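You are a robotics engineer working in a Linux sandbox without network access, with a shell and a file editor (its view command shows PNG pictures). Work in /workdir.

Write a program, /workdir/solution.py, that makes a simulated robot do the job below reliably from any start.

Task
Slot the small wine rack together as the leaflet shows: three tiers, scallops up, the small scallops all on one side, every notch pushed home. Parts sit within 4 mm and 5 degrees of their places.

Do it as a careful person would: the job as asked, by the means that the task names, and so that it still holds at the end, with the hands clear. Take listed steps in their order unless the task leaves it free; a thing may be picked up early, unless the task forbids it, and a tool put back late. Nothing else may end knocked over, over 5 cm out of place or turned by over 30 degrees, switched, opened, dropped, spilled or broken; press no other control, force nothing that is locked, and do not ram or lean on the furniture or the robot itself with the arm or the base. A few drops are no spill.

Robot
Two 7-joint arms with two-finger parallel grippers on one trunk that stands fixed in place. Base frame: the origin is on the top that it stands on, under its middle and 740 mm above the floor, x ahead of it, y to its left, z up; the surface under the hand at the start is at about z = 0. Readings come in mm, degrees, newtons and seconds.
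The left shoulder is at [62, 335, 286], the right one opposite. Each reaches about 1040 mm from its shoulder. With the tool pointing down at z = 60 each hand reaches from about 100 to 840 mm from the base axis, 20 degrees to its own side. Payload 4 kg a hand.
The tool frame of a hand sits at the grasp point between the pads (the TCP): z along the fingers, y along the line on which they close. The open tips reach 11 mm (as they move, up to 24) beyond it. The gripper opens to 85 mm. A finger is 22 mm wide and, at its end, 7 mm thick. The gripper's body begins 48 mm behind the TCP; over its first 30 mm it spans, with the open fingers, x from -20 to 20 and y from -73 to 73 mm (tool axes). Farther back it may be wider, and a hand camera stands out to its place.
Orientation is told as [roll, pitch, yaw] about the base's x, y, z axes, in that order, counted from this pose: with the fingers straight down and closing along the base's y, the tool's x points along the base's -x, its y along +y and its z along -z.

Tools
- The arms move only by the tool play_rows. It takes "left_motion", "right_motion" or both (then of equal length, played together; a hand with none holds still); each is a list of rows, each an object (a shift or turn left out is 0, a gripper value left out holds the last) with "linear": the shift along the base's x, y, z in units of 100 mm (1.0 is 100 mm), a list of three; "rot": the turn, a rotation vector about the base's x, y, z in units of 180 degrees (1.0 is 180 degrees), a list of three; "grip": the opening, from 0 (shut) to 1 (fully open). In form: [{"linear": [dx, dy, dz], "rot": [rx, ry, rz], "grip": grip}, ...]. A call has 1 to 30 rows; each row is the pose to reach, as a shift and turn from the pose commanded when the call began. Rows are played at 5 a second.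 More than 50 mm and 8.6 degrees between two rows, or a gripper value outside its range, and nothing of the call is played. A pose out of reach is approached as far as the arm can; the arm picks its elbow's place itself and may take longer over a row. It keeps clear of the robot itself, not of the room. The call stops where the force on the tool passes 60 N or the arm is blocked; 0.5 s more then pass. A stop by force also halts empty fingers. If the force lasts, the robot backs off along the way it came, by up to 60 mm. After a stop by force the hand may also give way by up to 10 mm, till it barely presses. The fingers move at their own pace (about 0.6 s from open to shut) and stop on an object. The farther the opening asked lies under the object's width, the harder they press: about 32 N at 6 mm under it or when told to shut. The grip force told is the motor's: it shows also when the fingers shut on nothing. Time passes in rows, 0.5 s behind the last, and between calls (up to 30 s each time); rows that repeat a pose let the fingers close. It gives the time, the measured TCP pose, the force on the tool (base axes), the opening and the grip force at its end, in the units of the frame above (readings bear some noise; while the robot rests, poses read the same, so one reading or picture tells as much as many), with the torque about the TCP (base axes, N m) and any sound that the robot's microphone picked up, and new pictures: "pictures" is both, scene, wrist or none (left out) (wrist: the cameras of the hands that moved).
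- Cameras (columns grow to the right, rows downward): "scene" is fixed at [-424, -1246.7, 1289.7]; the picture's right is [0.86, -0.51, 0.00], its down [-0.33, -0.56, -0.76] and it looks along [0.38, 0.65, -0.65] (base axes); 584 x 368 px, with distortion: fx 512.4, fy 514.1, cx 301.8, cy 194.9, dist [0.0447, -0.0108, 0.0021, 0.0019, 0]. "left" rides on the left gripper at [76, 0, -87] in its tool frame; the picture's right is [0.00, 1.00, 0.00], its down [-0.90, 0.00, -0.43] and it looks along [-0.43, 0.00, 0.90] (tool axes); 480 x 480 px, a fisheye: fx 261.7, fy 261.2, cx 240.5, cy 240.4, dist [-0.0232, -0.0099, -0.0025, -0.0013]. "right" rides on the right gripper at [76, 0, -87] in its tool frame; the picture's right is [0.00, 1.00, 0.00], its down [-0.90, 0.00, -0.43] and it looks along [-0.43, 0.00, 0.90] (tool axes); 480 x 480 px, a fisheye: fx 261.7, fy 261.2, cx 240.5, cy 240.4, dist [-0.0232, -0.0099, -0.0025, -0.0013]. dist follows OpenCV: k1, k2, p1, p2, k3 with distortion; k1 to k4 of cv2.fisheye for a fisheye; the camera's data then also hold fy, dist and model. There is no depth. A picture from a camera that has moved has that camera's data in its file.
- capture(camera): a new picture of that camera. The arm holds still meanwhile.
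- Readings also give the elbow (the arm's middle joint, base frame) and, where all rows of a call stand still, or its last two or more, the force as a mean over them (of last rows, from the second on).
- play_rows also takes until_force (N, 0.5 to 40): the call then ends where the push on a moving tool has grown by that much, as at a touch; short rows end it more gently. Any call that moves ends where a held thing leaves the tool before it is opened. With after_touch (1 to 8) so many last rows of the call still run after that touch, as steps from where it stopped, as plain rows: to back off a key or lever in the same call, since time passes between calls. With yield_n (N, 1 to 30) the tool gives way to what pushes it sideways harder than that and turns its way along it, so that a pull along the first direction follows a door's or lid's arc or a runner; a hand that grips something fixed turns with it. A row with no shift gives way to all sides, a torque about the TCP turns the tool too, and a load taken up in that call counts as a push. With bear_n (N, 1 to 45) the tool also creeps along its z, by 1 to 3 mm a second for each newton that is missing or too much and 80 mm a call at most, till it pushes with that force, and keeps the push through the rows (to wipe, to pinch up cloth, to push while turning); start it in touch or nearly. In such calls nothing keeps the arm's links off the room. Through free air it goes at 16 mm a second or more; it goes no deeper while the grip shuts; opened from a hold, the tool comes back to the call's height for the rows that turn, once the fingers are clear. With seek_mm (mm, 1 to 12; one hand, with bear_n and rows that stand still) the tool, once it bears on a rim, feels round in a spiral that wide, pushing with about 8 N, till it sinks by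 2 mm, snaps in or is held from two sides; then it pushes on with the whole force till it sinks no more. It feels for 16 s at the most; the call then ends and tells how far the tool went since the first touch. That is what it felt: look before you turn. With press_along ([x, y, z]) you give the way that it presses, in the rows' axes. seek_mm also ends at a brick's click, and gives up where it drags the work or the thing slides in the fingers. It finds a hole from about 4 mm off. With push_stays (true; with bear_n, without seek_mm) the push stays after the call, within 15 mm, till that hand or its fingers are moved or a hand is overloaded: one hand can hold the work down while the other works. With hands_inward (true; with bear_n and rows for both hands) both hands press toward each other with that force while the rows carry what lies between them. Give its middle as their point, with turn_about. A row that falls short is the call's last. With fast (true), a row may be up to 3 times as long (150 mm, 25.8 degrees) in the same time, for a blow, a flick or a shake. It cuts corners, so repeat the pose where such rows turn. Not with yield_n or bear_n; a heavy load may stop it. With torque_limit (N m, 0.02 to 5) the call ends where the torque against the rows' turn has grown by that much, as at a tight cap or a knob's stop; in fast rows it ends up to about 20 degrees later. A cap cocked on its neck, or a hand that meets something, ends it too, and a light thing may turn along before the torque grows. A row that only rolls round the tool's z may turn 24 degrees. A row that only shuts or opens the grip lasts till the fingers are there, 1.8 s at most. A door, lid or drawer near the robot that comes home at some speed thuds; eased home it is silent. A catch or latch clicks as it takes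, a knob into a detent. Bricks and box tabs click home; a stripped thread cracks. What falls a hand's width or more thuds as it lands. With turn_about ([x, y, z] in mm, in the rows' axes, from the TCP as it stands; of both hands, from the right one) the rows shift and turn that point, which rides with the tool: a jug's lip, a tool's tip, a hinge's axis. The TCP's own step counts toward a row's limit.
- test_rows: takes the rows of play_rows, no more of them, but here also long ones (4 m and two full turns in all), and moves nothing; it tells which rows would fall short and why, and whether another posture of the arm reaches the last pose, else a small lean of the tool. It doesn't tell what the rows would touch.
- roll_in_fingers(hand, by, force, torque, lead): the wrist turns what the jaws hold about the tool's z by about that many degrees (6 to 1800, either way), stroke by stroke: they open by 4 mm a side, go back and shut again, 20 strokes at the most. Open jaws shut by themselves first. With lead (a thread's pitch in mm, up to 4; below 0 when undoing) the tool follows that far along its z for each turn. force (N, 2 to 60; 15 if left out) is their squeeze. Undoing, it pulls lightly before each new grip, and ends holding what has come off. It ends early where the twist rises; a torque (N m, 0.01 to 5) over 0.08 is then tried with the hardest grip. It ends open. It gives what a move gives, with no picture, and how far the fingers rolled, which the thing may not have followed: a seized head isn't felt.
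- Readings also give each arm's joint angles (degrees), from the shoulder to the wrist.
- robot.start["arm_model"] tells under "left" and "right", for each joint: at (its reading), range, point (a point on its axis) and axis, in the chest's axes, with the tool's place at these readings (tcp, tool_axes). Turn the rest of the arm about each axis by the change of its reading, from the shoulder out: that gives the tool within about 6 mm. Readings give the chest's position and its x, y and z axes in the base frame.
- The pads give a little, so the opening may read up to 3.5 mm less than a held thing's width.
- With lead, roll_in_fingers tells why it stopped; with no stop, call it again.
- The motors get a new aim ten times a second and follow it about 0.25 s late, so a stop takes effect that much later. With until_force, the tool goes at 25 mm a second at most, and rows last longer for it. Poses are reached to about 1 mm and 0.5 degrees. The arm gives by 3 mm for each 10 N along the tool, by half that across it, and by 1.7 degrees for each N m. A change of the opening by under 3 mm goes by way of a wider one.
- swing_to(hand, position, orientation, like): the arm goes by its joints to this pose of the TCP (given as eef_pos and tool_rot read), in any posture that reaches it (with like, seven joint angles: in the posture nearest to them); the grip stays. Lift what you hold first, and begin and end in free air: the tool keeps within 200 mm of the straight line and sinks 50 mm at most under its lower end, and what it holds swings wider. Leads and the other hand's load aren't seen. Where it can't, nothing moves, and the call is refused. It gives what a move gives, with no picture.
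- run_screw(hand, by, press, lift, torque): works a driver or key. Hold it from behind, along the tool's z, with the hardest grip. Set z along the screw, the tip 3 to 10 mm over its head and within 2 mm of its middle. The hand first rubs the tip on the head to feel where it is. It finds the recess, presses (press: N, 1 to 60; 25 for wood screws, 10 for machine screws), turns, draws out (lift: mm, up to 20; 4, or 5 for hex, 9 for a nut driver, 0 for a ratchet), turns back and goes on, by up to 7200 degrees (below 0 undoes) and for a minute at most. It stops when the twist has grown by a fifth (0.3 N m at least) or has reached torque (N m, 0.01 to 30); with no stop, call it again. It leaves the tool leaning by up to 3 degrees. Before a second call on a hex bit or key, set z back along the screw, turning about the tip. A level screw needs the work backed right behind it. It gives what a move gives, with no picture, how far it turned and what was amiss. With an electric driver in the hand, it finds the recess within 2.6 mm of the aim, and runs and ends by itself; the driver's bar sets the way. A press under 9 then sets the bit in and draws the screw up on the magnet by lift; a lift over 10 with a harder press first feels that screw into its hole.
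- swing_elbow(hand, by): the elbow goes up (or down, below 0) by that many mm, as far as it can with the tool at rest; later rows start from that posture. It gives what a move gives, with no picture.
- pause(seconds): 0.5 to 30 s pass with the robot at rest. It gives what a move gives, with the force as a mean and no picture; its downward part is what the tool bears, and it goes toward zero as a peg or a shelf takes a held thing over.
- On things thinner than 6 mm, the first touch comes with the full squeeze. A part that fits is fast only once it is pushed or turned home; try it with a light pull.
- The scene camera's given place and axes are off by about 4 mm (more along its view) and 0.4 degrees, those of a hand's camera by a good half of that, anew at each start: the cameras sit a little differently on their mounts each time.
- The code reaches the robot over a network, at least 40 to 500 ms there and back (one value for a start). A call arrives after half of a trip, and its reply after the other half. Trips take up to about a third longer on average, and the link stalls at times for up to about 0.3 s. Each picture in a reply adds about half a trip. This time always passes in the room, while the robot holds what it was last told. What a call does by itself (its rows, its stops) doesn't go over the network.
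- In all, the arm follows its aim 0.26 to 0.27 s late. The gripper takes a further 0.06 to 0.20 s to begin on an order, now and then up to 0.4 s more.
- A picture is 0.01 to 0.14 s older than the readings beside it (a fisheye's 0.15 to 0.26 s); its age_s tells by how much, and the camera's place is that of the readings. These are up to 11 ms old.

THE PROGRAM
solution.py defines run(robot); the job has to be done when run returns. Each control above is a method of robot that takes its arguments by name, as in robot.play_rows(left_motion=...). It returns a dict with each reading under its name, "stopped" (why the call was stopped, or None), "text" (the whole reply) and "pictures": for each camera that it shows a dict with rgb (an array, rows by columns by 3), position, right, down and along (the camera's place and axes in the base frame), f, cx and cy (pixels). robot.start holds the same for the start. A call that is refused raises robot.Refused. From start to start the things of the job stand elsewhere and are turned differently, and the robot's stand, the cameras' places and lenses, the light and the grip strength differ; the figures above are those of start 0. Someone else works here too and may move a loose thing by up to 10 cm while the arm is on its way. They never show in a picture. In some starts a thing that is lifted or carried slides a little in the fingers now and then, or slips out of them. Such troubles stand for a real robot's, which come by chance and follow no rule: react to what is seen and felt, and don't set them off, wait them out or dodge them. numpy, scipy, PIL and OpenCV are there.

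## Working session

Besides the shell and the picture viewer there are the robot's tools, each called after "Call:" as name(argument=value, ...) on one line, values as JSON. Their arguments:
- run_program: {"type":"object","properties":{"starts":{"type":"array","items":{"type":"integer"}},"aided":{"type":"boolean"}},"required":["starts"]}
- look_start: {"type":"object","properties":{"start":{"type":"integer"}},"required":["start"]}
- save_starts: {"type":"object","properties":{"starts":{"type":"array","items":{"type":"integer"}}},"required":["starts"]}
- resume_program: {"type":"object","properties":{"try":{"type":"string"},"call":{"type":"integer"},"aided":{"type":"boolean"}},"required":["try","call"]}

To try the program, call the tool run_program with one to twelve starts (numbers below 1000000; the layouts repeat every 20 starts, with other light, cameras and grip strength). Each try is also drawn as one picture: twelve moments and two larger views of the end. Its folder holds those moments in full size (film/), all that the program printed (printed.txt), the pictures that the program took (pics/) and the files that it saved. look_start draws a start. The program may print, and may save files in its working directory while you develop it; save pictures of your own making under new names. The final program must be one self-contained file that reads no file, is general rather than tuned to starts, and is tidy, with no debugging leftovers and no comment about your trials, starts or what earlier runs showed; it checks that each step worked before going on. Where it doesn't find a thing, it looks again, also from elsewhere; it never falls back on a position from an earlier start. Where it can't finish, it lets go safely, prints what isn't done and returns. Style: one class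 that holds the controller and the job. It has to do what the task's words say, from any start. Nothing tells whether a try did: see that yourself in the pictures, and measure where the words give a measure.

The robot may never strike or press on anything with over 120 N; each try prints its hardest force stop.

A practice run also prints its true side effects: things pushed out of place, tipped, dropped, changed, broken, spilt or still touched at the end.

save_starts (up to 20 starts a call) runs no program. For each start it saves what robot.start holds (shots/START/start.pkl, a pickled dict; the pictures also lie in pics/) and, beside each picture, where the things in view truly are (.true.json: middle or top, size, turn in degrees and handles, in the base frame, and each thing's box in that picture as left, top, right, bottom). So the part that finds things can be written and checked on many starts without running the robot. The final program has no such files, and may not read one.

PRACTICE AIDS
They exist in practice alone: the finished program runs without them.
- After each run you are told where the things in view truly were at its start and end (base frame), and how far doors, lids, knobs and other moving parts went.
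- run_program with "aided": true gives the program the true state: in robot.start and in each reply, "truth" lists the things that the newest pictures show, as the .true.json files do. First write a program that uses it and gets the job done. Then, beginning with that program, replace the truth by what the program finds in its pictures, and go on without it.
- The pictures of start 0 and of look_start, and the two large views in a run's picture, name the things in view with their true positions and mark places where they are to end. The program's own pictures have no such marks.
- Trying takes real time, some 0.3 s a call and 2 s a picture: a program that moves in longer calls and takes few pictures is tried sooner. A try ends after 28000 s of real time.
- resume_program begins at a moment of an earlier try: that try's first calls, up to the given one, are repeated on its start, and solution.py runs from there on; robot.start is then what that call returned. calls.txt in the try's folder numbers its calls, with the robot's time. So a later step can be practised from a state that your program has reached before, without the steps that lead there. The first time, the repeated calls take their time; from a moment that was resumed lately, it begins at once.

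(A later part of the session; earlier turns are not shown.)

```bash
cd /workdir/dev && cat src/20_vision.py src/30_survey.py src/35_find.py
```

```text
    # ------------------------------------------------------------------ board models

    @staticmethod
    def outline(kind):
        """The board's outline in its x-z plane, counter-clockwise."""
        length, height, notched_below, scallop = BOARDS[kind]
        end = length / 2
        inner, outer = end - NOTCH_INSET - NOTCH_WIDTH / 2, end - NOTCH_INSET + NOTCH_WIDTH / 2
        notch = [(inner - LEAD_IN, 0), (inner, LEAD_IN), (inner, NOTCH_DEPTH),
                 (outer, NOTCH_DEPTH), (outer, LEAD_IN), (outer + LEAD_IN, 0)]
        half = (notch if notched_below else []) + [(end, 0), (end, height - CORNER), (end - CORNER, height)]
        half += [(x, height - z) for x, z in reversed(notch)]
        if scallop:
            width, depth = scallop
            radius = (width ** 2 + depth ** 2) / (2 * depth)
            arc = np.linspace(1, -1, 15) * np.arcsin(width / radius)
            half += [(SCALLOP_AT + radius * np.sin(a), height - depth + radius * (1 - np.cos(a))) for a in arc]
        return np.array(half + [(-x, z) for x, z in reversed(half)], float)

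    def make_shape(self, kind):
        """Points on a board's edges with the faces that meet there, and a raster of its outline."""
        length, height = BOARDS[kind][:2]
        ring = self.outline(kind)
        steps = np.roll(ring, -1, axis=0) - ring
        sizes = np.linalg.norm(steps, axis=1)
        along = np.c_[steps[:, 0], 0 * sizes, steps[:, 1]] / sizes[:, None]
        normals = np.c_[along[:, 2], 0 * sizes, -along[:, 0]]
        across = np.array([0.0, 1.0, 0.0])
        rows = []
        for i, (x, z) in enumerate(ring):
            vertex = np.array([x, 0.0, z])
            count = int(np.ceil(sizes[i] / 7.0)) if sizes[i] > 2 else 0
            for k in range(count):
                for side in (-1, 1):
                    point = vertex + along[i] * sizes[i] * (k + 0.5) / count + side * across * THICK / 2
                    rows.append((point, along[i], normals[i], side * across))
            if normals[i] @ normals[i - 1] < 0.9:
                rows += [(vertex + y * across, across, normals[i - 1], normals[i]) for y in (-5.0, 0.0, 5.0)]
        points, tangents, first, second = (np.array(column) for column in zip(*rows))
        raster = np.zeros((int(height * 4) + 1, int(length * 4) + 1), np.uint8)
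        cv2.fillPoly(raster, [np.round((ring + (length / 2, 0)) * 4).astype(np.int32)], 1)
        raster = cv2.erode(raster, np.ones((3, 3), np.uint8), borderValue=0) > 0
        grid = corners(np.linspace(-length / 2 + 3, length / 2 - 3, int(length / 6)), (0,),
                       np.linspace(3, height - 3, min(8, int(height / 6))))
        body = grid[raster[(grid[:, 2] * 4).astype(int), ((grid[:, 0] + length / 2) * 4).astype(int)]]
        low, high = np.array([-length / 2, -THICK / 2, 0]), np.array([length / 2, THICK / 2, height])
        hull = corners(np.linspace(low[0], high[0], int(length / 12)), (low[1], high[1]), (0, height))
        return Record(length=length, height=height, points=points, tangents=tangents, first=first, second=second,
                      raster=raster, body=body, hull=hull, low=low, high=high)

    def hidden_by(self, kind, pose, eye, points):
        """Which points lie behind this board, seen from the eye."""
        shape = self.shapes[kind]
        back = inverse(pose)
        starts = apply(back, points)
        rays = apply(back, eye) - starts
        distance = np.linalg.norm(rays, axis=1)
        rays = rays / distance[:, None] + 1e-9
        near, far = (shape.low + 0.2 - starts) / rays, (shape.high - 0.2 - starts) / rays
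        enter = np.maximum(np.minimum(near, far).max(axis=1), 0.6)
        leave = np.minimum(np.maximum(near, far).min(axis=1), distance)
        hidden = enter < leave
        depths = enter[hidden, None] + (leave - enter)[hidden, None] * np.linspace(0, 1, 16)
        inside = starts[hidden, None] + rays[hidden, None] * depths[..., None]
        cells = shape.raster[(inside[..., 2] * 4).astype(int), ((inside[..., 0] + shape.length / 2) * 4).astype(int)]
        hidden[hidden] = cells.any(axis=1)
        return hidden

    # ------------------------------------------------------------------ pictures

    def make_view(self, hand, picture):
        """A hand camera's picture with its wood mask and the pixels that the gripper leaves free."""
        view = Record(hand=hand, tool=self.tool(hand), image=np.asarray(picture["rgb"], np.float32),
                      focal=np.array([picture["f"], picture["fy"]]), centre=np.array([picture["cx"], picture["cy"]]),
                      dist=np.asarray(picture["dist"], float))
        opening = self.opening(hand)
        free = np.zeros(view.image.shape[:2], np.uint8)
        cv2.circle(free, tuple(int(c) for c in view.centre), int(view.focal[0]), 1, -1)
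        free[:3] = free[-3:] = free[:, :3] = free[:, -3:] = 0
        lens = frame(LENS_AXES, LENS_AT) @ self.mount[hand]
        for solid in self.gripper_solids(opening):
            dense = (solid[:, None, None] + np.linspace(0, 1, 5)[:, None] * (solid - solid[:, None])[:, :, None])
            pixels = self.to_pixels(view, apply(inverse(lens), dense.reshape(-1, 3)))
            cv2.fillConvexPoly(free, cv2.convexHull(np.round(pixels).astype(np.int32)), 0)
        view.free = cv2.erode(free, np.ones((5, 5), np.uint8)) > 0
        smooth = cv2.GaussianBlur(view.image, (0, 0), 0.8) + 4.0
        light = smooth.sum(axis=2)
        unclipped = view.free & (smooth.max(axis=2) < 252)
        bright = unclipped & (light > np.percentile(light[unclipped], 70))
        redness = np.log(smooth[..., 0] / smooth[..., 1])
        view.redness = redness - np.median(redness[bright])
        view.light = light / np.median(light[bright])
        view.wood = (view.redness > 0.065) & (view.light < 0.95) & view.free
        view.white = float(np.median(light[bright])) / 3
        return view

    @staticmethod
    def finger_tip(opening):
        """How far the finger tips reach beyond the TCP."""
        return np.sqrt(57.2 ** 2 - (opening / 2 - 5.5) ** 2) - 33.0

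    def gripper_solids(self, opening):
        """Convex pieces, as corner points in the tool frame, that hide the scene from the hand's camera."""
        half, tip = opening / 2, self.finger_tip(opening)
        solids = [corners((-14, 14), (-30, 30), (-47, -80))]
        for side in (-1, 1):
            solids.append(corners((-12, 12), (side * half, side * (half + 13)), (tip - 38, tip + 1)))
            solids.append(np.r_[corners((-16, 16), (side * half, side * (half + 30)), (tip - 40,)),
                                corners((-21, 21), (side * 6, side * 74), (-78,))])
        return solids

    @staticmethod
    def to_pixels(view, points):
        """Fisheye projection of points given in the camera's own frame."""
        radius = np.hypot(points[..., 0], points[..., 1]) + 1e-9
        angle = np.minimum(np.arctan2(radius, points[..., 2]), 1.45)
        bent = angle * np.polyval(np.r_[view.dist[::-1], 1.0], angle ** 2)
        return points[..., :2] * (bent / radius)[..., None] * view.focal + view.centre

    def camera(self, view):
        return view.tool @ frame(LENS_AXES, LENS_AT) @ self.mount[view.hand]

    def project(self, view, points):
        return self.to_pixels(view, apply(inverse(self.camera(view)), points))

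    @staticmethod
    def lookup(mask, pixels):
        """The values of a mask at these pixels; nothing outside the picture."""
        cells = np.round(pixels).astype(int)
        columns, rows = np.clip(cells[..., 0], 0, mask.shape[1] - 1), np.clip(cells[..., 1], 0, mask.shape[0] - 1)
        return mask[rows, columns] * ((columns == cells[..., 0]) & (rows == cells[..., 1]))

    @staticmethod
    def pose_in(part, view):
        """Where a part is in this view: a held part's pose is kept in the tool frame."""
        return view.tool @ part.pose if part.held else part.pose

    # ------------------------------------------------------------------ fitting boards to edges

    def find_edges(self, view, part, others, reach):
        """Match the part's visible edges to the picture, up to reach pixels from where they are expected."""
        shape, pose = self.shapes[part.kind], self.pose_in(part, view)
        eye = self.camera(view)[:3, 3]
        sight = apply(inverse(pose), eye) - shape.points
        sight /= np.linalg.norm(sight, axis=1)[:, None]
        facing = np.c_[(sight * shape.first).sum(axis=1), (sight * shape.second).sum(axis=1)]
        rim = facing.min(axis=1) < 0.04
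        points = apply(pose, shape.points)
        pixels = self.project(view, points)
        keep = (facing.max(axis=1) > 0.1) & self.lookup(view.free, pixels)
        if reach > 3.5:
            keep &= rim
        for other in others:
            if keep.any():
                keep[keep] = ~self.hidden_by(other.kind, self.pose_in(other, view), eye, points[keep])
        if keep.sum() < 4:
            return None
        points, pixels, rim = points[keep], pixels[keep], rim[keep]
        tangents = self.project(view, points + 0.5 * shape.tangents[keep] @ pose[:3, :3].T) - pixels
        stretch = np.linalg.norm(tangents, axis=1)
        tangents /= stretch[:, None] + 1e-9
        normals = np.c_[-tangents[:, 1], tangents[:, 0]]
        outward = self.project(view, points + 0.3 * (shape.first + shape.second)[keep] @ pose[:3, :3].T) - pixels
        normals *= np.where((outward * normals).sum(axis=1) < 0, -1, 1)[:, None]

        offsets = np.arange(-reach - 1.5, reach + 1.6, 0.5)
        strips = (pixels[:, None] + offsets[:, None] * normals[:, None]).astype(np.float32)
        profile = sum(cv2.remap(view.image, strips + np.float32(k * tangents[:, None]), None, cv2.INTER_LINEAR)
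                      for k in (-1.0, 0.0, 1.0)) / (3 * view.white)
        change = profile[:, 4:] + profile[:, 3:-1] - profile[:, 1:-3] - profile[:, :-4]
        slope = np.linalg.norm(change, axis=2) / 5.2
        offsets = offsets[2:-2]
        peak = (slope[:, 1:-1] >= slope[:, :-2]) & (slope[:, 1:-1] > slope[:, 2:])
        if reach > 3.5:
            peak &= change[:, 1:-1].sum(axis=2) > 0
        merit = peak * slope[:, 1:-1] * np.exp(-0.5 * (offsets[1:-1] / (0.8 * reach)) ** 2)
        best, rows = merit.argmax(axis=1) + 1, np.arange(len(points))
        before, strength, after = slope[rows, best - 1], slope[rows, best], slope[rows, best + 1]
        offset = offsets[best] + 0.25 * (after - before) / np.maximum(2 * strength - before - after, 1e-6)
        found = pixels + offset[:, None] * normals
        good = (merit.max(axis=1) > 0) & (strength > 0.015) & (stretch * np.linalg.norm(points - eye, axis=1) > 30)
        good &= self.lookup(view.free, found) & (self.lookup(view.redness, found - 2 * normals) > 0.06)
        clear = rim & (self.lookup(view.redness, found + 3 * normals) < 0.08)
        weight = np.where(clear, 1.0, 0.25) * np.minimum(1.0, strength / 0.08) ** 2
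        return Record(view=view, part=part, points=shape.points[keep][good], normals=normals[good], found=found[good],
                      weight=weight[good], clear=clear[good], expected=len(points))

    def linearise(self, edges):
        """Residuals in pixels, and their slopes for a twist of the part and of the camera, each in its own frame."""
        view = edges.view
        relative = inverse(self.camera(view)) @ self.pose_in(edges.part, view)
        seen = apply(relative, edges.points)
        pixels = self.to_pixels(view, seen)
        residual = ((edges.found - pixels) * edges.normals).sum(axis=1) - self.fringe[view.hand] * edges.clear
        slope = np.stack([((self.to_pixels(view, seen + 0.01 * unit) - pixels) * edges.normals).sum(axis=1) / 0.01
                          for unit in np.eye(3)], axis=1)
        own = slope @ relative[:3, :3]
        return (residual, np.c_[own, np.radians(np.cross(edges.points, own))],
                -np.c_[slope, np.radians(np.cross(seen, slope)), -1.0 * edges.clear])

    def fit(self, views, parts, scene, reaches, calibrate=False):
        """Refine the poses of parts (and the cameras' mounts) on the edges in these views.

        A part's give holds the spread allowed around its pose, per axis of its own frame."""
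        starts = [part.pose.copy() for part in parts]
        size = 6 * len(parts) + 14
        camera_at = {hand: 6 * len(parts) + 7 * i for i, hand in enumerate(HANDS)}
        camera_give = np.array([2.0, 2.0, 2.0, 0.25, 0.25, 0.25, 0.3])
        for reach in reaches:
            matches = [(i, self.find_edges(view, part, scene, reach)) for view in views for i, part in enumerate(parts)]
            matches = [(i, edges) for i, edges in matches if edges and len(edges.points)]
            for _ in range(3):
                normal, pull = np.zeros((size, size)), np.zeros(size)
                for i, edges in matches:
                    edges.residual, of_part, of_camera = self.linearise(edges)
                    weight = edges.weight / (1 + (edges.residual / (0.25 * reach)) ** 2) ** 2 / 0.5 ** 2
                    slopes = np.c_[of_part, of_camera * calibrate]
                    cells = np.r_[6 * i + np.arange(6), camera_at[edges.view.hand] + np.arange(7)]
                    normal[np.ix_(cells, cells)] += slopes.T @ (slopes * weight[:, None])
                    pull[cells] += slopes.T @ (edges.residual * weight)
                drift = [untwist(inverse(start) @ part.pose) for start, part in zip(starts, parts)]
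                drift += [np.r_[untwist(self.mount[hand]), self.fringe[hand]] * calibrate for hand in HANDS]
                stiffness = np.concatenate([part.give for part in parts] + [camera_give] * 2) ** -2.0
                step = np.linalg.solve(normal + np.diag(stiffness), pull - stiffness * np.concatenate(drift))
                for i, part in enumerate(parts):
                    part.pose = part.pose @ twist(step[6 * i:6 * i + 6])
                for hand, at in camera_at.items():
                    self.mount[hand] = self.mount[hand] @ twist(step[at:at + 6])
                    self.fringe[hand] += step[at + 6]
        spread = np.sqrt(np.diag(np.linalg.inv(normal + np.diag(stiffness))))
        for i, part in enumerate(parts):
            own = [edges for j, edges in matches if j == i]
            part.expected = sum(edges.expected for edges in own)
            part.match = sum((np.abs(edges.residual) < 0.8).sum() for edges in own) / max(part.expected, 1)
            part.spread = spread[6 * i:6 * i + 6]
        return matches

    # ------------------------------------------------------------------ finding things

    def table_reach(self, view):
        """How far to the left this view shows the table, and whether it shows the table's edge there."""
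        eye = self.camera(view)[:3, 3]
        xs, ys = np.arange(140.0, 640.0, 8.0), np.arange(eye[1] - 40, eye[1] + 480, 3.0)
        pixels = self.project(view, corners(xs, ys, (0,))).reshape(len(xs), len(ys), 2)
        plain = view.free & ~(cv2.dilate(np.uint8(view.wood), np.ones((5, 5), np.uint8)) > 0)
        light, usable = np.log(self.lookup(view.light, pixels) + 0.02), self.lookup(plain, pixels)
        usable = usable[:, 4:] & usable[:, :-4]
        rows = usable.sum(axis=0)
        drop = (np.clip(light[:, :-4] - light[:, 4:], -0.2, 0.2) * usable).sum(axis=0) / np.maximum(rows, 20)
        edges = np.flatnonzero((drop > 0.1) & (rows >= 8))
        if len(edges):
            return ys[edges[0] + drop[edges[0]:edges[0] + 5].argmax() + 2], True
        seen = np.flatnonzero(rows >= 20)
        return (ys[seen[-1]] if len(seen) else eye[1]), False

    def find_wall(self):
        """Move the left hand outward till it sees the table's left edge; a wall stands just beyond it."""
        views = [self.look("left")]
        reach, seen = self.table_reach(views[0])
        while not seen and len(views) < 5:
            self.travel({"left": tool_pose(380, reach - 150, SURVEY_HEIGHT, 0)}, pictures=True)
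            views.append(self.look("left"))
            reach, seen = self.table_reach(views[-1])
        self.table_left = reach
        return views

    def sweep(self, stations):
        """Take both hands along the table, side by side, and look down at each station (x, step, z, yaw)."""
        views = []
        for x, step, z, yaw in stations:
            left = self.table_left - 150 - SURVEY_STEP * step
            self.travel({"left": tool_pose(x, left, z, yaw), "right": tool_pose(x, left - 4 * SURVEY_STEP, z, yaw)},
                        opening=FULL_OPENING, pictures=True)
            views += [self.look(hand) for hand in HANDS]
        return views

    def layer(self, views, z):
        """For each cell of a level grid over the table: how many views see it, and how many of them see wood."""
        xs, ys = np.arange(TABLE_BACK, TABLE_FRONT, GRID), self.table_left + np.arange(-TABLE_WIDTH - 20, 30, GRID)
        points = corners(xs, ys, (z,)).reshape(len(xs), len(ys), 3)
        seen, wood = np.zeros((2, len(xs), len(ys)), np.float32)
        for view in views:
            cover = self.lookup(view.free + np.uint8(view.wood), self.project(view, points))
            seen += cover > 0
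            wood += cover > 1
        return Record(points=points, seen=seen, wood=wood)

    def solid_layer(self, views, z):
        """Cells that no view sees through."""
        layer = self.layer(views, z)
        layer.values = np.clip(1 - (layer.seen - layer.wood) / 2.5, 0, 1) * np.minimum(layer.wood / 2, 1)
        return layer

    @staticmethod
    def scan(layers, patterns, yaws, count):
        """The best places (score, pose) for patterns of weighted points, one pattern for each layer."""
        half = int(max(np.linalg.norm(points, axis=1).max() for points, _ in patterns) / GRID) + 2
        best, best_yaw = np.full((2,) + layers[0].values.shape, -1.0)
        for yaw in yaws:
            score = 0
            for layer, (points, weights) in zip(layers, patterns):
                cells = np.round(points @ turn("z", yaw)[:2, :2].T / GRID).astype(int) + half
                kernel = np.zeros((2 * half + 1, 2 * half + 1), np.float32)
                np.add.at(kernel, tuple(cells.T), weights)
                score = score + cv2.filter2D(layer.values, -1, kernel, borderType=cv2.BORDER_CONSTANT)
            best_yaw[score > best] = yaw
            best = np.maximum(best, score)
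        places = []
        for _ in range(count):
            cell = np.unravel_index(best.argmax(), best.shape)
            pose = upright(*layers[0].points[cell][:2], best_yaw[cell])
            places.append((best[cell], pose))
            local = np.abs(apply(inverse(pose), layers[0].points))
            best[(local[..., 0] < 45) & (local[..., 1] < 11)] = -1
        return places

    @staticmethod
    def bar_pattern(length, width):
        """Wood over a bar's footprint, and less of it beside the bar and beyond its ends."""
        points = corners(np.arange(-length / 2 - 20, length / 2 + 20, 1.5), np.arange(-90, 90.1, 1.5), (0,))[:, :2]
        along, across = (np.abs(points) - (length / 2, width / 2)).T
        inside = (along < -2) & (across < -2)
        beside = (along < 0) & (across > 3) & (across < 9)
        beyond = (along > 3) & (across < -2)
        weights = inside / inside.sum() - 0.35 * beside / beside.sum() - 0.2 * beyond / beyond.sum()
        return points[weights != 0], weights[weights != 0]

    def find_leaflet(self, views):
        """The pose of the middle of the sheet's lower edge, found by its drawings; None if they don't show."""
        across, layers, patterns = np.arange(-SHEET_WIDTH / 2, SHEET_WIDTH / 2, 1.5), [], []
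        for slope in (23, 40, 60, 78, 120, 145):
            layer = self.layer(views, slope * np.cos(np.radians(SHEET_LEAN)))
            layer.values = layer.wood / np.maximum(layer.seen, 1)
            inked = sum((across > a) & (across < b) for a, b, low, high in DRAWINGS if low < slope < high) > 0
            points = np.c_[np.full(len(across), slope * np.sin(np.radians(SHEET_LEAN))), across]
            layers.append(layer)
            patterns.append((points, (inked / inked.sum() - ~inked / (~inked).sum()) / 6))
        (score, pose), = self.scan(layers, patterns, np.arange(-15, 15.1, 1.5), 1)
        self.leaf_score = score
        return pose if score > 0.4 else None

    def support(self, views, part):
        """The share of the part's body that these views show as wood."""
        seen = wood = 0
        for view in views:
            pixels = self.project(view, apply(self.pose_in(part, view), self.shapes[part.kind].body))
            seen += self.lookup(view.free, pixels).sum()
            wood += self.lookup(view.wood, pixels).sum()
        return wood / max(seen, 1)

    def overlaps(self, part, others):
        """Whether the part would run through one of the others."""
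        points = apply(part.pose, self.shapes[part.kind].body)
        for other in others:
            shape, local = self.shapes[other.kind], apply(inverse(other.pose), points)
            if ((local > shape.low - (0, 5, 0)) & (local < shape.high + (0, 5, 0))).all(axis=1).mean() > 0.04:
                return True
        return False

    @staticmethod
    def new_part(kind, pose):
        return Record(kind=kind, pose=pose, held=None, slot=None, give=STANDING_GIVE, match=0.0, expected=0)

    def find_parts(self, views, kinds, known, calibrate=False):
        """Standing parts of these kinds, apart from the known ones: bars of solid cells, tested on their edges."""
        found = []
        for group, z in ((("side",), 92), (("bottle", "neck"), 17), (("foot",), 17)):
            count = len(found) + sum(kind in group for kind in kinds)
            if len(found) == count:
                continue
            pattern = self.bar_pattern(self.shapes[group[0]].length, THICK)
            for score, pose in self.scan([self.solid_layer(views, z)], [pattern], np.arange(0, 180, 2.0), 30):
                part, scene = self.new_part(group[0], pose), known + found
                if len(found) < count and score > 0.4 and not self.overlaps(part, scene):
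                    self.fit(views, [part], scene + [part], (5, 4, 3))
                    if self.support(views, part) > 0.93 and not self.overlaps(part, scene):
                        found.append(part)
        if found:
            self.fit(views, found, known + found, (4, 3, 2), calibrate)
            self.sort_rails(views, [part for part in found if part.kind == "bottle"], kinds, known + found)
            self.fit(views, found, known + found, (3, 2, 2), calibrate)
        return [part for part in found if part.match > 0.45]

    def sort_rails(self, views, rails, kinds, scene):
        """Tell neck rails from bottle rails by which scallops fit their edges."""
        leads = []
        for rail in rails:
            matches = []
            for rail.kind in ("neck", "bottle"):
                self.fit(views, [rail], scene, (2,))
                matches.append(rail.match)
            leads.append(matches[0] - matches[1])
        self.leads = np.sort(leads)
        necks = np.clip((np.array(leads) > 0).sum(), len(rails) - kinds.count("bottle"), kinds.count("neck"))
        for index in np.argsort(leads)[::-1][:necks]:
            rails[index].kind = "neck"

    def surprise(self, view):
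        """How many pixels over the table show wood where nothing is known to be."""
        low, high = (TABLE_BACK + 60, self.table_left - TABLE_WIDTH + 30), (self.table_front(), self.table_left - 5)
        ring = corners(*zip(low, high), (0,))[[0, 1, 3, 2]]
        rim = np.vstack([np.linspace(a, b, 60) for a, b in zip(ring, np.roll(ring, -1, axis=0))])
        mask = np.zeros(view.wood.shape, np.uint8)
        cv2.fillPoly(mask, [np.int32(self.project(view, rim))], 1)
        lean = np.radians(SHEET_LEAN)
        sheet = self.leaflet @ frame(turn("y", SHEET_LEAN))
        pieces = [apply(sheet, corners((-15, 15), (y, y + 60), (z, z + 60)))
                  for y in np.arange(-SHEET_WIDTH / 2, SHEET_WIDTH / 2, 60) for z in np.arange(0, SHEET_HEIGHT, 60)]
        for part in self.parts:
            shape = self.shapes[part.kind]
            cuts = np.linspace(shape.low[0] - 3, shape.high[0] + 3, 7)
            pieces += [apply(self.pose_in(part, view), corners(cuts[i:i + 2], (-12, 12), (0, shape.height + 2))) for i in range(6)]
        for piece in pieces:
            cv2.fillConvexPoly(mask, cv2.convexHull(np.int32(np.round(self.project(view, piece)))), 0)
        self.surprise_mask = mask * view.wood  #DBG
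        return int(cv2.morphologyEx(mask * view.wood, cv2.MORPH_OPEN, np.ones((5, 5), np.uint8)).sum())
```

```bash
cd /workdir/dev && cat src/40_plan.py src/50_job.py
```

```text
    # ------------------------------------------------------------------ planning

    @staticmethod
    def make_slots():
        """The twelve places in the rack, in the leaflet's order, in a frame with x along the rails."""
        slots = []
        for tier, (kinds, level) in enumerate(zip(TIERS, LEVELS)):
            for kind, side in zip(kinds, (1, -1)):
                out = side * (BOARDS["side" if tier % 2 else "neck"][0] / 2 - NOTCH_INSET)
                pose = upright(0, out, 0, level) if tier % 2 else upright(out, 0, 90, level)
                slots.append(Record(kind=kind, tier=tier, local=pose, part=None))
        return slots

    def loose(self):
        return [part for part in self.parts if not part.held and part.slot is None]

    def make_holds(self, kind):
        """Ways to grip a standing board from above, best first: (cost, the tool's pose in the board's frame)."""
        shape, holds = self.shapes[kind], []
        for offset in (0, 22, -22, 44, -44):
            top = np.flatnonzero(shape.raster[:, int((shape.length / 2 + offset) * 4)]).max() / 4
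            for z in {max(top + rise, 29.0) for rise in (-10, 0, 6)}:
                for tilt in (0, 15, -15, 30, -30):
                    cost = (tilt / 15) ** 2 + (offset / 22) ** 2 + (z - top + 10) / 10
                    holds.append((cost, tool_pose(offset, 0, z + abs(tilt) / 15, -180, tilt)))
        return sorted(holds, key=lambda hold: hold[0])

    def surroundings(self, hand, part):
        """All that a hand has to keep clear of while it deals with this part; the loose parts come first."""
        loose = [other for other in self.loose() if other is not part]
        seated = [other for other in self.parts if other.slot is not None and other is not part]
        columns = [self.part_column(other.kind, other.pose) for other in loose + seated]
        return Record(loose=loose, seated=slice(len(loose), len(columns)),
                      columns=np.array(columns + self.fixtures() + [self.resting_hand(hand)]))

    def rate(self, hand, pose, hold, around, load=None):
        """The cost of having the hand on a board at this pose, and the loose parts that would have to go first.

        With a load, that kind of board is brought there, and needs room too."""
        tool = pose @ hold
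        cost = max(self.strain(hand, tool), self.strain(hand, raised(tool, 75)))
        if cost == np.inf:
            return cost, []
        room = self.clearance(apply(tool, self.hand_points), around.columns)
        if load:
            room_for_board = self.clearance(apply(pose, self.shapes[load].hull), around.columns) - 6
            room_for_board[around.seated] = TALL
            room = np.minimum(room - 2, room_for_board)
        if room[len(around.loose):].min() < 2.5:
            return np.inf, []
        blockers = [part for part, gap in zip(around.loose, room) if gap < 2.5]
        return cost + 20 * len(blockers) + 0.35 * max(10 - room[room >= 2.5].min(), 0), blockers

    def best_move(self, part, targets, limit=np.inf):
        """The cheapest way to bring a part to one of these targets (cost, pose, slot), if any is under the limit."""
        best = None
        for hand in HANDS:
            around = self.surroundings(hand, part)
            for hold_cost, hold in self.holds[part.kind]:
                if hold_cost >= limit:
                    break
                for source in both_ways(part.pose):
                    pick_cost, in_the_way = self.rate(hand, source, hold, around)
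                    for target_cost, pose, slot in targets:
                        for target in both_ways(pose):
                            winding = self.winding(hand, source @ hold), self.winding(hand, target @ hold)
                            turning = abs(np.subtract(*winding[0]) - np.subtract(*winding[1]))
                            cost = hold_cost + pick_cost + target_cost + turning / 150
                            if cost < limit:
                                place_cost, blockers = self.rate(hand, target, hold, around, part.kind)
                                if cost + place_cost < limit:
                                    limit = cost + place_cost
                                    best = Record(cost=limit, hand=hand, part=part, hold=hold, source=source,
                                                  target=target, slot=slot, blockers=in_the_way + blockers)
        return best

    def slot_targets(self, part, slots):
        """The slots that suit a part: near parts are taken first, and go to the far side first."""
        near = np.linalg.norm((part.pose - self.site)[:2, 3]) / 60
        return [(near - np.linalg.norm((part.pose - self.site @ slot.local)[:2, 3]) / 300, self.site @ slot.local, slot)
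                for slot in slots if slot.kind == part.kind]

    def site_column(self):
        half = np.array([BOARDS["neck"][0], BOARDS["side"][0], 0]) / 2
        return self.column(self.site, -half, half)

    @staticmethod
    def spread_over(places, points):
        """Level points, once for each place (x, y, yaw)."""
        turned = (points[:, 0] + 1j * points[:, 1]) * np.exp(1j * np.radians(places[:, 2:]))
        return np.stack(np.broadcast_arrays(turned.real + places[:, :1], turned.imag + places[:, 1:2], points[:, 2]), -1)

    def choose_site(self):
        """Where to build: within reach of the hands that fetch the parts, with the fewest parts in the way."""
        places = corners(np.arange(240, 400, 10), np.arange(-240, 280, 10), np.arange(-75, 91, 15))
        costs = np.abs(places[:, 1] - np.clip(self.table_left - TABLE_WIDTH / 2, -60, 60)) / 150
        costs += np.abs(places[:, 0] - 310) / 80 + np.abs(np.sin(np.radians(2 * places[:, 2]))) / 2
        half = np.array([BOARDS["neck"][0], BOARDS["side"][0]]) / 2
        turns = np.radians(places[:, 2])
        columns = np.c_[places[:, :2], np.cos(turns), np.sin(turns), np.tile([*half, 0, 0], (len(places), 1))]
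        grips = np.array([slot.local[:3, 3] + (0, 0, self.shapes[slot.kind].height) for slot in self.slots])
        wrists = self.spread_over(places, grips) + (0, 0, WRIST_TO_TCP)
        serves = {hand: (np.linalg.norm(wrists - at, axis=2) > 265) & (np.linalg.norm(wrists + (0, 0, 75) - at, axis=2) < 700)
                  for hand, at in SHOULDERS.items()}
        costs[~(serves["left"] | serves["right"]).all(axis=1)] = np.inf
        for part in self.loose():
            suited = [slot.kind == part.kind for slot in self.slots]
            direct = sum(serves[hand][:, suited].mean(axis=1) for hand, at in SHOULDERS.items()
                         if 120 < np.linalg.norm(part.pose[:2, 3] - at[:2]) < 680)
            costs += 10 * (1 - np.minimum(direct, 1))
            if part.kind != "foot":
                gap = self.gaps(apply(part.pose, self.shapes[part.kind].hull[::4]), columns)[0]
                spare = gap.min(axis=1) - (35 if part.kind == "side" else 12)
                costs += np.where(spare < 0, 10, np.maximum(35 - spare, 0) / 12)
        best = np.inf, None
        for index in np.argsort(costs):
            if costs[index] >= best[0]:
                break
            site, cost = upright(*places[index]), costs[index]
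            around = Record(loose=[], seated=slice(0), columns=np.array(self.fixtures()))
            for slot in self.slots:
                if cost < best[0]:
                    cost += min(self.rate(hand, pose, self.holds[slot.kind][0][1], around, slot.kind)[0]
                                for hand in HANDS for pose in both_ways(site @ slot.local)) / 2
            if cost < best[0]:
                best = cost, site
        if best[1] is None:
            raise RuntimeError("there is no place for the rack")
        self.site = best[1]
        self.site_cost = best[0]  #DBG

    def free_spots(self, part, near):
        """Places on the table, out of everything's way, where a part could wait, as targets with their costs."""
        places = corners(np.arange(160, self.table_front(), 20), self.table_left - np.arange(40, TABLE_WIDTH - 30, 20),
                         (0, 45, 90, 135))
        line = corners(np.linspace(-1, 1, 13) * self.shapes[part.kind].length / 2, (0,), (0,))
        points = self.spread_over(places, line).reshape(-1, 3)
        others = [other for other in self.parts if other is not part and not other.held]
        columns = [self.part_column(other.kind, other.pose) for other in others] + self.fixtures() + [self.site_column()]
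        columns.append(self.column(np.eye(4), (-900, -2000, 0), (1900, self.table_left - TABLE_WIDTH, 0)))
        wanted = [80 if (other.kind == "side") != (part.kind == "side") else 50 for other in others]
        wanted += [60] * (len(columns) - len(others) - 2) + [100, 60]
        spare = np.min([self.gaps(points, column)[0].reshape(len(places), -1).min(axis=1) - gap
                        for column, gap in zip(columns, wanted)], axis=0)
        costs = np.linalg.norm(places[:, :2] - near[:2, 3], axis=1) / 200 + np.maximum(-spare, 0) / 5
        return [(costs[index], upright(*places[index]), None) for index in np.argsort(costs) if spare[index] > -18]

    def can_serve(self, kind, pose, slots):
        """Whether a board that stands here is within reach of a hand that reaches one of these slots."""
        hold = self.holds[kind][0][1]
        return any(all(min(self.strain(hand, raised(way @ hold, lift)) for way in both_ways(place)) < np.inf
                       for place in (pose, self.site @ slot.local) for lift in (0, 75))
                   for hand in HANDS for slot in slots)

    def open_slots(self, kinds):
        """The empty slots for these kinds in the lowest tier that has any."""
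        slots = [slot for slot in self.slots if slot.kind in kinds and slot.part is None]
        return [slot for slot in slots if slot.tier == slots[0].tier]

    def parking_move(self, part):
        """The best way to set a part aside where it can be fetched from later."""
        slots = self.open_slots([part.kind])
        best, tried = None, []
        for cost, pose, _ in self.free_spots(part, part.pose):
            if len(tried) == 12 or (best and cost >= best.cost):
                break
            if (all(np.linalg.norm((pose - other)[:2, 3]) > 90 for other in tried)
                    and self.can_serve(part.kind, pose, slots)):
                tried.append(pose)
                best = self.best_move(part, [(cost, pose, None)], best.cost if best else np.inf) or best
        return best

    def walled_in(self, move):
        """A loose part that the hands could no longer take once this move is done."""
        column = self.part_column(move.part.kind, move.target)
        for part in self.loose():
            if part is not move.part and self.gaps(part.pose[None, :3, 3], column)[0] < 150:
                costs = []
                for hand in HANDS:
                    around = self.surroundings(hand, part)
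                    around.columns = np.vstack([around.columns, column])
                    costs += [self.rate(hand, way, hold, around)[0]
                              for _, hold in self.holds[part.kind][:9] for way in both_ways(part.pose)]
                if min(costs) == np.inf:
                    return part
        return None

    def next_move(self):
        """The next part of the leaflet's order into its slot, or else a part that has to be set aside before."""
        slots = self.open_slots(BOARDS)
        parts = [part for part in self.loose() if self.slot_targets(part, slots)]
        if not parts:
            raise RuntimeError(f"a {slots[0].kind} board can't be found")
        move = None
        for part in sorted(parts, key=lambda part: np.linalg.norm((part.pose - self.site)[:2, 3])):
            move = self.best_move(part, self.slot_targets(part, slots), move.cost if move else np.inf) or move
        if move is None:
            waiting = parts
        else:
            waiting = move.blockers or [part for part in [self.walled_in(move)] if part]
            if not waiting:
                return move
        for part in waiting:
            aside = self.parking_move(part)
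            if aside and not aside.blockers:
                return aside
            waiting += [other for other in (aside.blockers if aside else []) if all(other is not p for p in waiting)]
        raise RuntimeError("a board is out of reach or hemmed in")

    # ------------------------------------------------------------------ the job

    def survey(self, views=()):
        """Look the table over and find every loose part anew; what isn't found is looked for from elsewhere."""
        first, views = not self.parts, list(views)
        seated = [part for part in self.parts if part.slot is not None]
        floor = max([0 if first else 300] + [self.part_column(part.kind, part.pose)[-1] + 80 for part in seated])
        for stations in SWEEPS:
            views += self.sweep([(x, step, max(z, floor), yaw) for x, step, z, yaw in stations])
            leaflet = self.find_leaflet(views)
            self.leaflet = self.leaflet if leaflet is None else leaflet
            kinds = [slot.kind for slot in self.slots if slot.part is None]
            self.parts = seated + self.find_parts(views, kinds, seated, calibrate=first)
            print('survey', self.state['time'], len(self.parts), [(p.kind[0], *np.round(p.pose[:2, 3]).astype(int).tolist()) for p in self.loose()], round(min(p.match for p in self.loose()), 2))  #DBG
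            if self.leaflet is not None and len(self.parts) == len(self.slots):
                break
        if self.leaflet is None:
            raise RuntimeError("the leaflet can't be found, so the hands can't keep clear of it")
        self.in_doubt = False

    def retire(self, hand):
        if np.abs(untwist(inverse(self.rest_pose(hand)) @ self.tool(hand))).max() > 5:
            self.travel({hand: self.rest_pose(hand)}, floor=TRAVEL_HEIGHT)

    def holding(self, hand):
        return abs(self.opening(hand) - THICK) < 3.5

    def pick(self, move):
        """Look at the part from above, take it, and tell whether it is in the hand."""
        hand, part = move.hand, move.part
        part.pose, part.give = move.source, STANDING_GIVE
        over = raised(part.pose @ move.hold, max(TRAVEL_HEIGHT - move.hold[2, 3], 70))
        self.in_doubt = True
        if not self.travel({hand: over}, floor=TRAVEL_HEIGHT, opening=APPROACH_OPENING, pictures=True):
            return False
        view = self.look(hand)
        self.fit([view], [part], self.parts, (5, 3, 2))
        print('  pick', self.state['time'], untwist(inverse(move.source) @ part.pose)[[0, 1, 5]], round(part.match, 2), 'surprise', self.surprise(view))  #DBG
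        if part.match < 0.45 or self.surprise(view) > 250:
            return False
        grip = part.pose @ move.hold
        columns = self.surroundings(hand, part).columns
        if self.clearance(apply(grip, self.hand_points), columns).min() < 1:
            self.in_doubt = False
            return False
        self.move(hand, raised(grip, max(self.shapes[part.kind].height, 44) + 32 - move.hold[2, 3]))
        if self.move(hand, grip, 10.0, until_force=TOUCH):
            print('  touched', untwist(inverse(grip) @ self.tool(hand)), self.state[hand + '_ft_force'])  #DBG
            self.move(hand, over)
            return False
        self.set_fingers(hand, 0)
        if not self.holding(hand):
            print('  width', self.opening(hand))  #DBG
            self.let_go(hand)
            return False
        self.in_doubt = False
        part.held, part.hold, part.pose = hand, move.hold, inverse(self.tool(hand)) @ part.pose
        self.centre_in_fingers(part)
        return True

    @staticmethod
    def centre_in_fingers(part):
        """Between the pads a board can only shift and turn in its own plane."""
        part.pose = inverse(part.hold) @ twist(untwist(part.hold @ part.pose) * (1, 0, 1, 0, 1, 0))

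    def follow_slide(self, view, part):
        """Measure how the part lies in the fingers now; tell whether that is clear."""
        self.centre_in_fingers(part)
        before, part.give = part.pose, HELD_GIVE
        self.fit([view], [part], self.parts, (6, 4, 3, 2))
        slide = untwist(inverse(before) @ part.pose)
        print('  held', slide, round(part.match, 2), part.expected, 'w', self.opening(part.held))  #DBG
        if abs(slide[2]) < 1.5 and abs(slide[4]) < 1.0:
            part.pose, part.give = before @ frame(origin=(slide[0], 0, 0)), FIRM_GIVE
            self.fit([view], [part], self.parts, (2, 2))
        return part.match > 0.4

    def let_go(self, hand):
        self.set_fingers(hand, APPROACH_OPENING)
        self.move(hand, raised(self.aim[hand], 55), 18.0)

    def supports(self, slot):
        return [other.part for other in self.slots if slot is not None and other.tier == slot.tier - 1]

    def seat(self, slot, target, views):
        """Where a board belongs, going by the notches of the two that carry it; None if they aren't there."""
        supports = self.supports(slot)
        olds = [p.pose for p in supports]  #DBG
        for part in supports:
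            part.pose, part.give = upright(*part.pose[:2, 3], yaw_of(part.pose), LEVELS[slot.tier - 1]), RACK_GIVE
        self.fit(views, supports, self.parts, (4, 3, 2))
        notches = []
        for part in supports:
            shape = self.shapes[part.kind]
            ends = apply(part.pose, corners(np.array([-1, 1]) * (shape.length / 2 - NOTCH_INSET), (0,), (shape.height - NOTCH_DEPTH,)))
            notches.append(ends[np.linalg.norm(ends - target[:3, 3], axis=1).argmin(), :2])
        line = (notches[0] - notches[1]) * np.sign((notches[0] - notches[1]) @ target[:2, 0])
        print('  seat', [(untwist(inverse(o) @ p.pose)[[0, 1, 3, 5]], round(p.match, 2), p.expected) for o, p in zip(olds, supports)], 'span', round(np.linalg.norm(line), 2))  #DBG
        if min(part.match for part in supports) < 0.25:
            return None
        return upright(*np.mean(notches, axis=0), np.degrees(np.arctan2(line[1], line[0])), LEVELS[slot.tier])

    def misfit(self, part, target):
        """How far the held part's notches are from their places: along, across and in height."""
        reach = self.shapes[part.kind].length / 2 - NOTCH_INSET
        ends = corners((-reach, reach), (0,), (0,))
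        return np.abs(apply(inverse(target) @ self.tool(part.held) @ part.pose, ends) - ends).max(axis=0)

    def lower(self, hand, part, target, overlap):
        """Go down till the part touches, and push it into its notches if it has any to enter."""
        goal = target @ inverse(part.pose)
        self.settle(hand, raised(goal, overlap + 3))
        t0, e0 = self.state['time'], untwist(inverse(target) @ self.tool(hand) @ part.pose)  #DBG
        self.move(hand, raised(goal, -5), 6.0, until_force=TOUCH)
        print('  down', t0, e0[[0, 1, 5]], untwist(inverse(target) @ self.tool(hand) @ part.pose), self.state[hand + '_ft_force'])  #DBG
        if overlap and self.holding(hand):
            self.play({hand: [self.aim[hand]]}, rest=4, bear_n=PUSH, press_along=[0, 0, -1])
            print('  bear', untwist(inverse(target) @ self.tool(hand) @ part.pose), self.state[hand + '_ft_force'], self.state[hand + '_moment'])  #DBG
        self.move(hand, raised(self.aim[hand], (self.tool(hand) - self.aim[hand])[2, 3]), pictures=True)

    def place(self, hand, part, target, slot):
        """Carry the held part to its target and set it down or slot it in; tell whether it is there."""
        overlap = OVERLAP if self.supports(slot) else 0.0
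        if not self.travel({hand: raised(target @ inverse(part.pose), overlap + 50)}, pictures=True):
            return False
        views = [self.look(hand)]
        if not (self.holding(hand) and self.follow_slide(views[0], part)):
            return False
        for attempt, (along, across, yaw) in enumerate(NUDGES):
            if overlap:
                self.move(hand, raised(target @ inverse(part.pose), overlap + 12), 20.0, rest=1, pictures=True)
                views[1:] = [self.look(hand)]
                if not (self.holding(hand) and self.follow_slide(views[1], part)):
                    return False
                target = self.seat(slot, target, views)
                if target is None:
                    return False
            self.lower(hand, part, target @ upright(along, across, yaw) if overlap else target, overlap)
            if not (self.holding(hand) and self.follow_slide(self.look(hand), part)):
                return False
            misfit = self.misfit(part, target)
            print('  misfit', self.state['time'], misfit)  #DBG
            exact = slot is not None and slot.tier == 0 and len(self.open_slots(["foot"])) == 1
            if misfit[2] < 3.0 and misfit[1] < (0.7 + 0.25 * attempt if exact else 5.0):
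                self.release(hand, part, slot, target[2, 3])
                return True
            self.move(hand, raised(self.aim[hand], 8 + overlap / 2), 8.0)
        return False

    def release(self, hand, part, slot, level):
        pose = self.tool(hand) @ part.pose
        part.held, part.slot, part.pose = None, slot, upright(*pose[:2, 3], yaw_of(pose), level)
        self.let_go(hand)
        if slot is not None:
            slot.part = part
            if len(self.open_slots(["foot"])) == 1:
                self.site = max((way @ inverse(slot.local) for way in both_ways(part.pose)),
                                key=lambda site: site[:2, 0] @ self.site[:2, 0])

    def carry_out(self, move):
        hand, part = move.hand, move.part
        print('MOVE', self.state['time'], part.kind, hand, part.pose[:2, 3], '->', move.target[:3, 3], 'slot' if move.slot else 'PARK', 'hold', move.hold[[0, 2], 3], round(np.degrees(np.arcsin(move.hold[0, 2]))), round(move.cost, 1))  #DBG
        self.retire(HANDS[hand == "left"])
        if self.pick(move):
            self.move(hand, raised(self.aim[hand], 30), 15.0)
            if not self.place(hand, part, move.target, move.slot):
                raise RuntimeError("place failed")

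    def work(self):
        np.set_printoptions(precision=1, suppress=True, linewidth=200, legacy='1.25')  #DBG
        try:
            self.survey([self.look("right")] + self.find_wall())
            self.choose_site()
            for _ in range(40):
                if not self.open_slots(BOARDS):
                    break
                if self.in_doubt:
                    self.survey()
                self.carry_out(self.next_move())
            for hand in HANDS:
                self.retire(hand)
            print("done", self.state['time'])
        except RuntimeError as problem:
            print("Not finished:", problem)
            self.debug_look()  #DBG

    def debug_look(self):  #DBG
        self.robot.pause(seconds=1.5)  #DBG
        for camera in ('left', 'right', 'scene'): self.robot.capture(camera=camera)  #DBG
```

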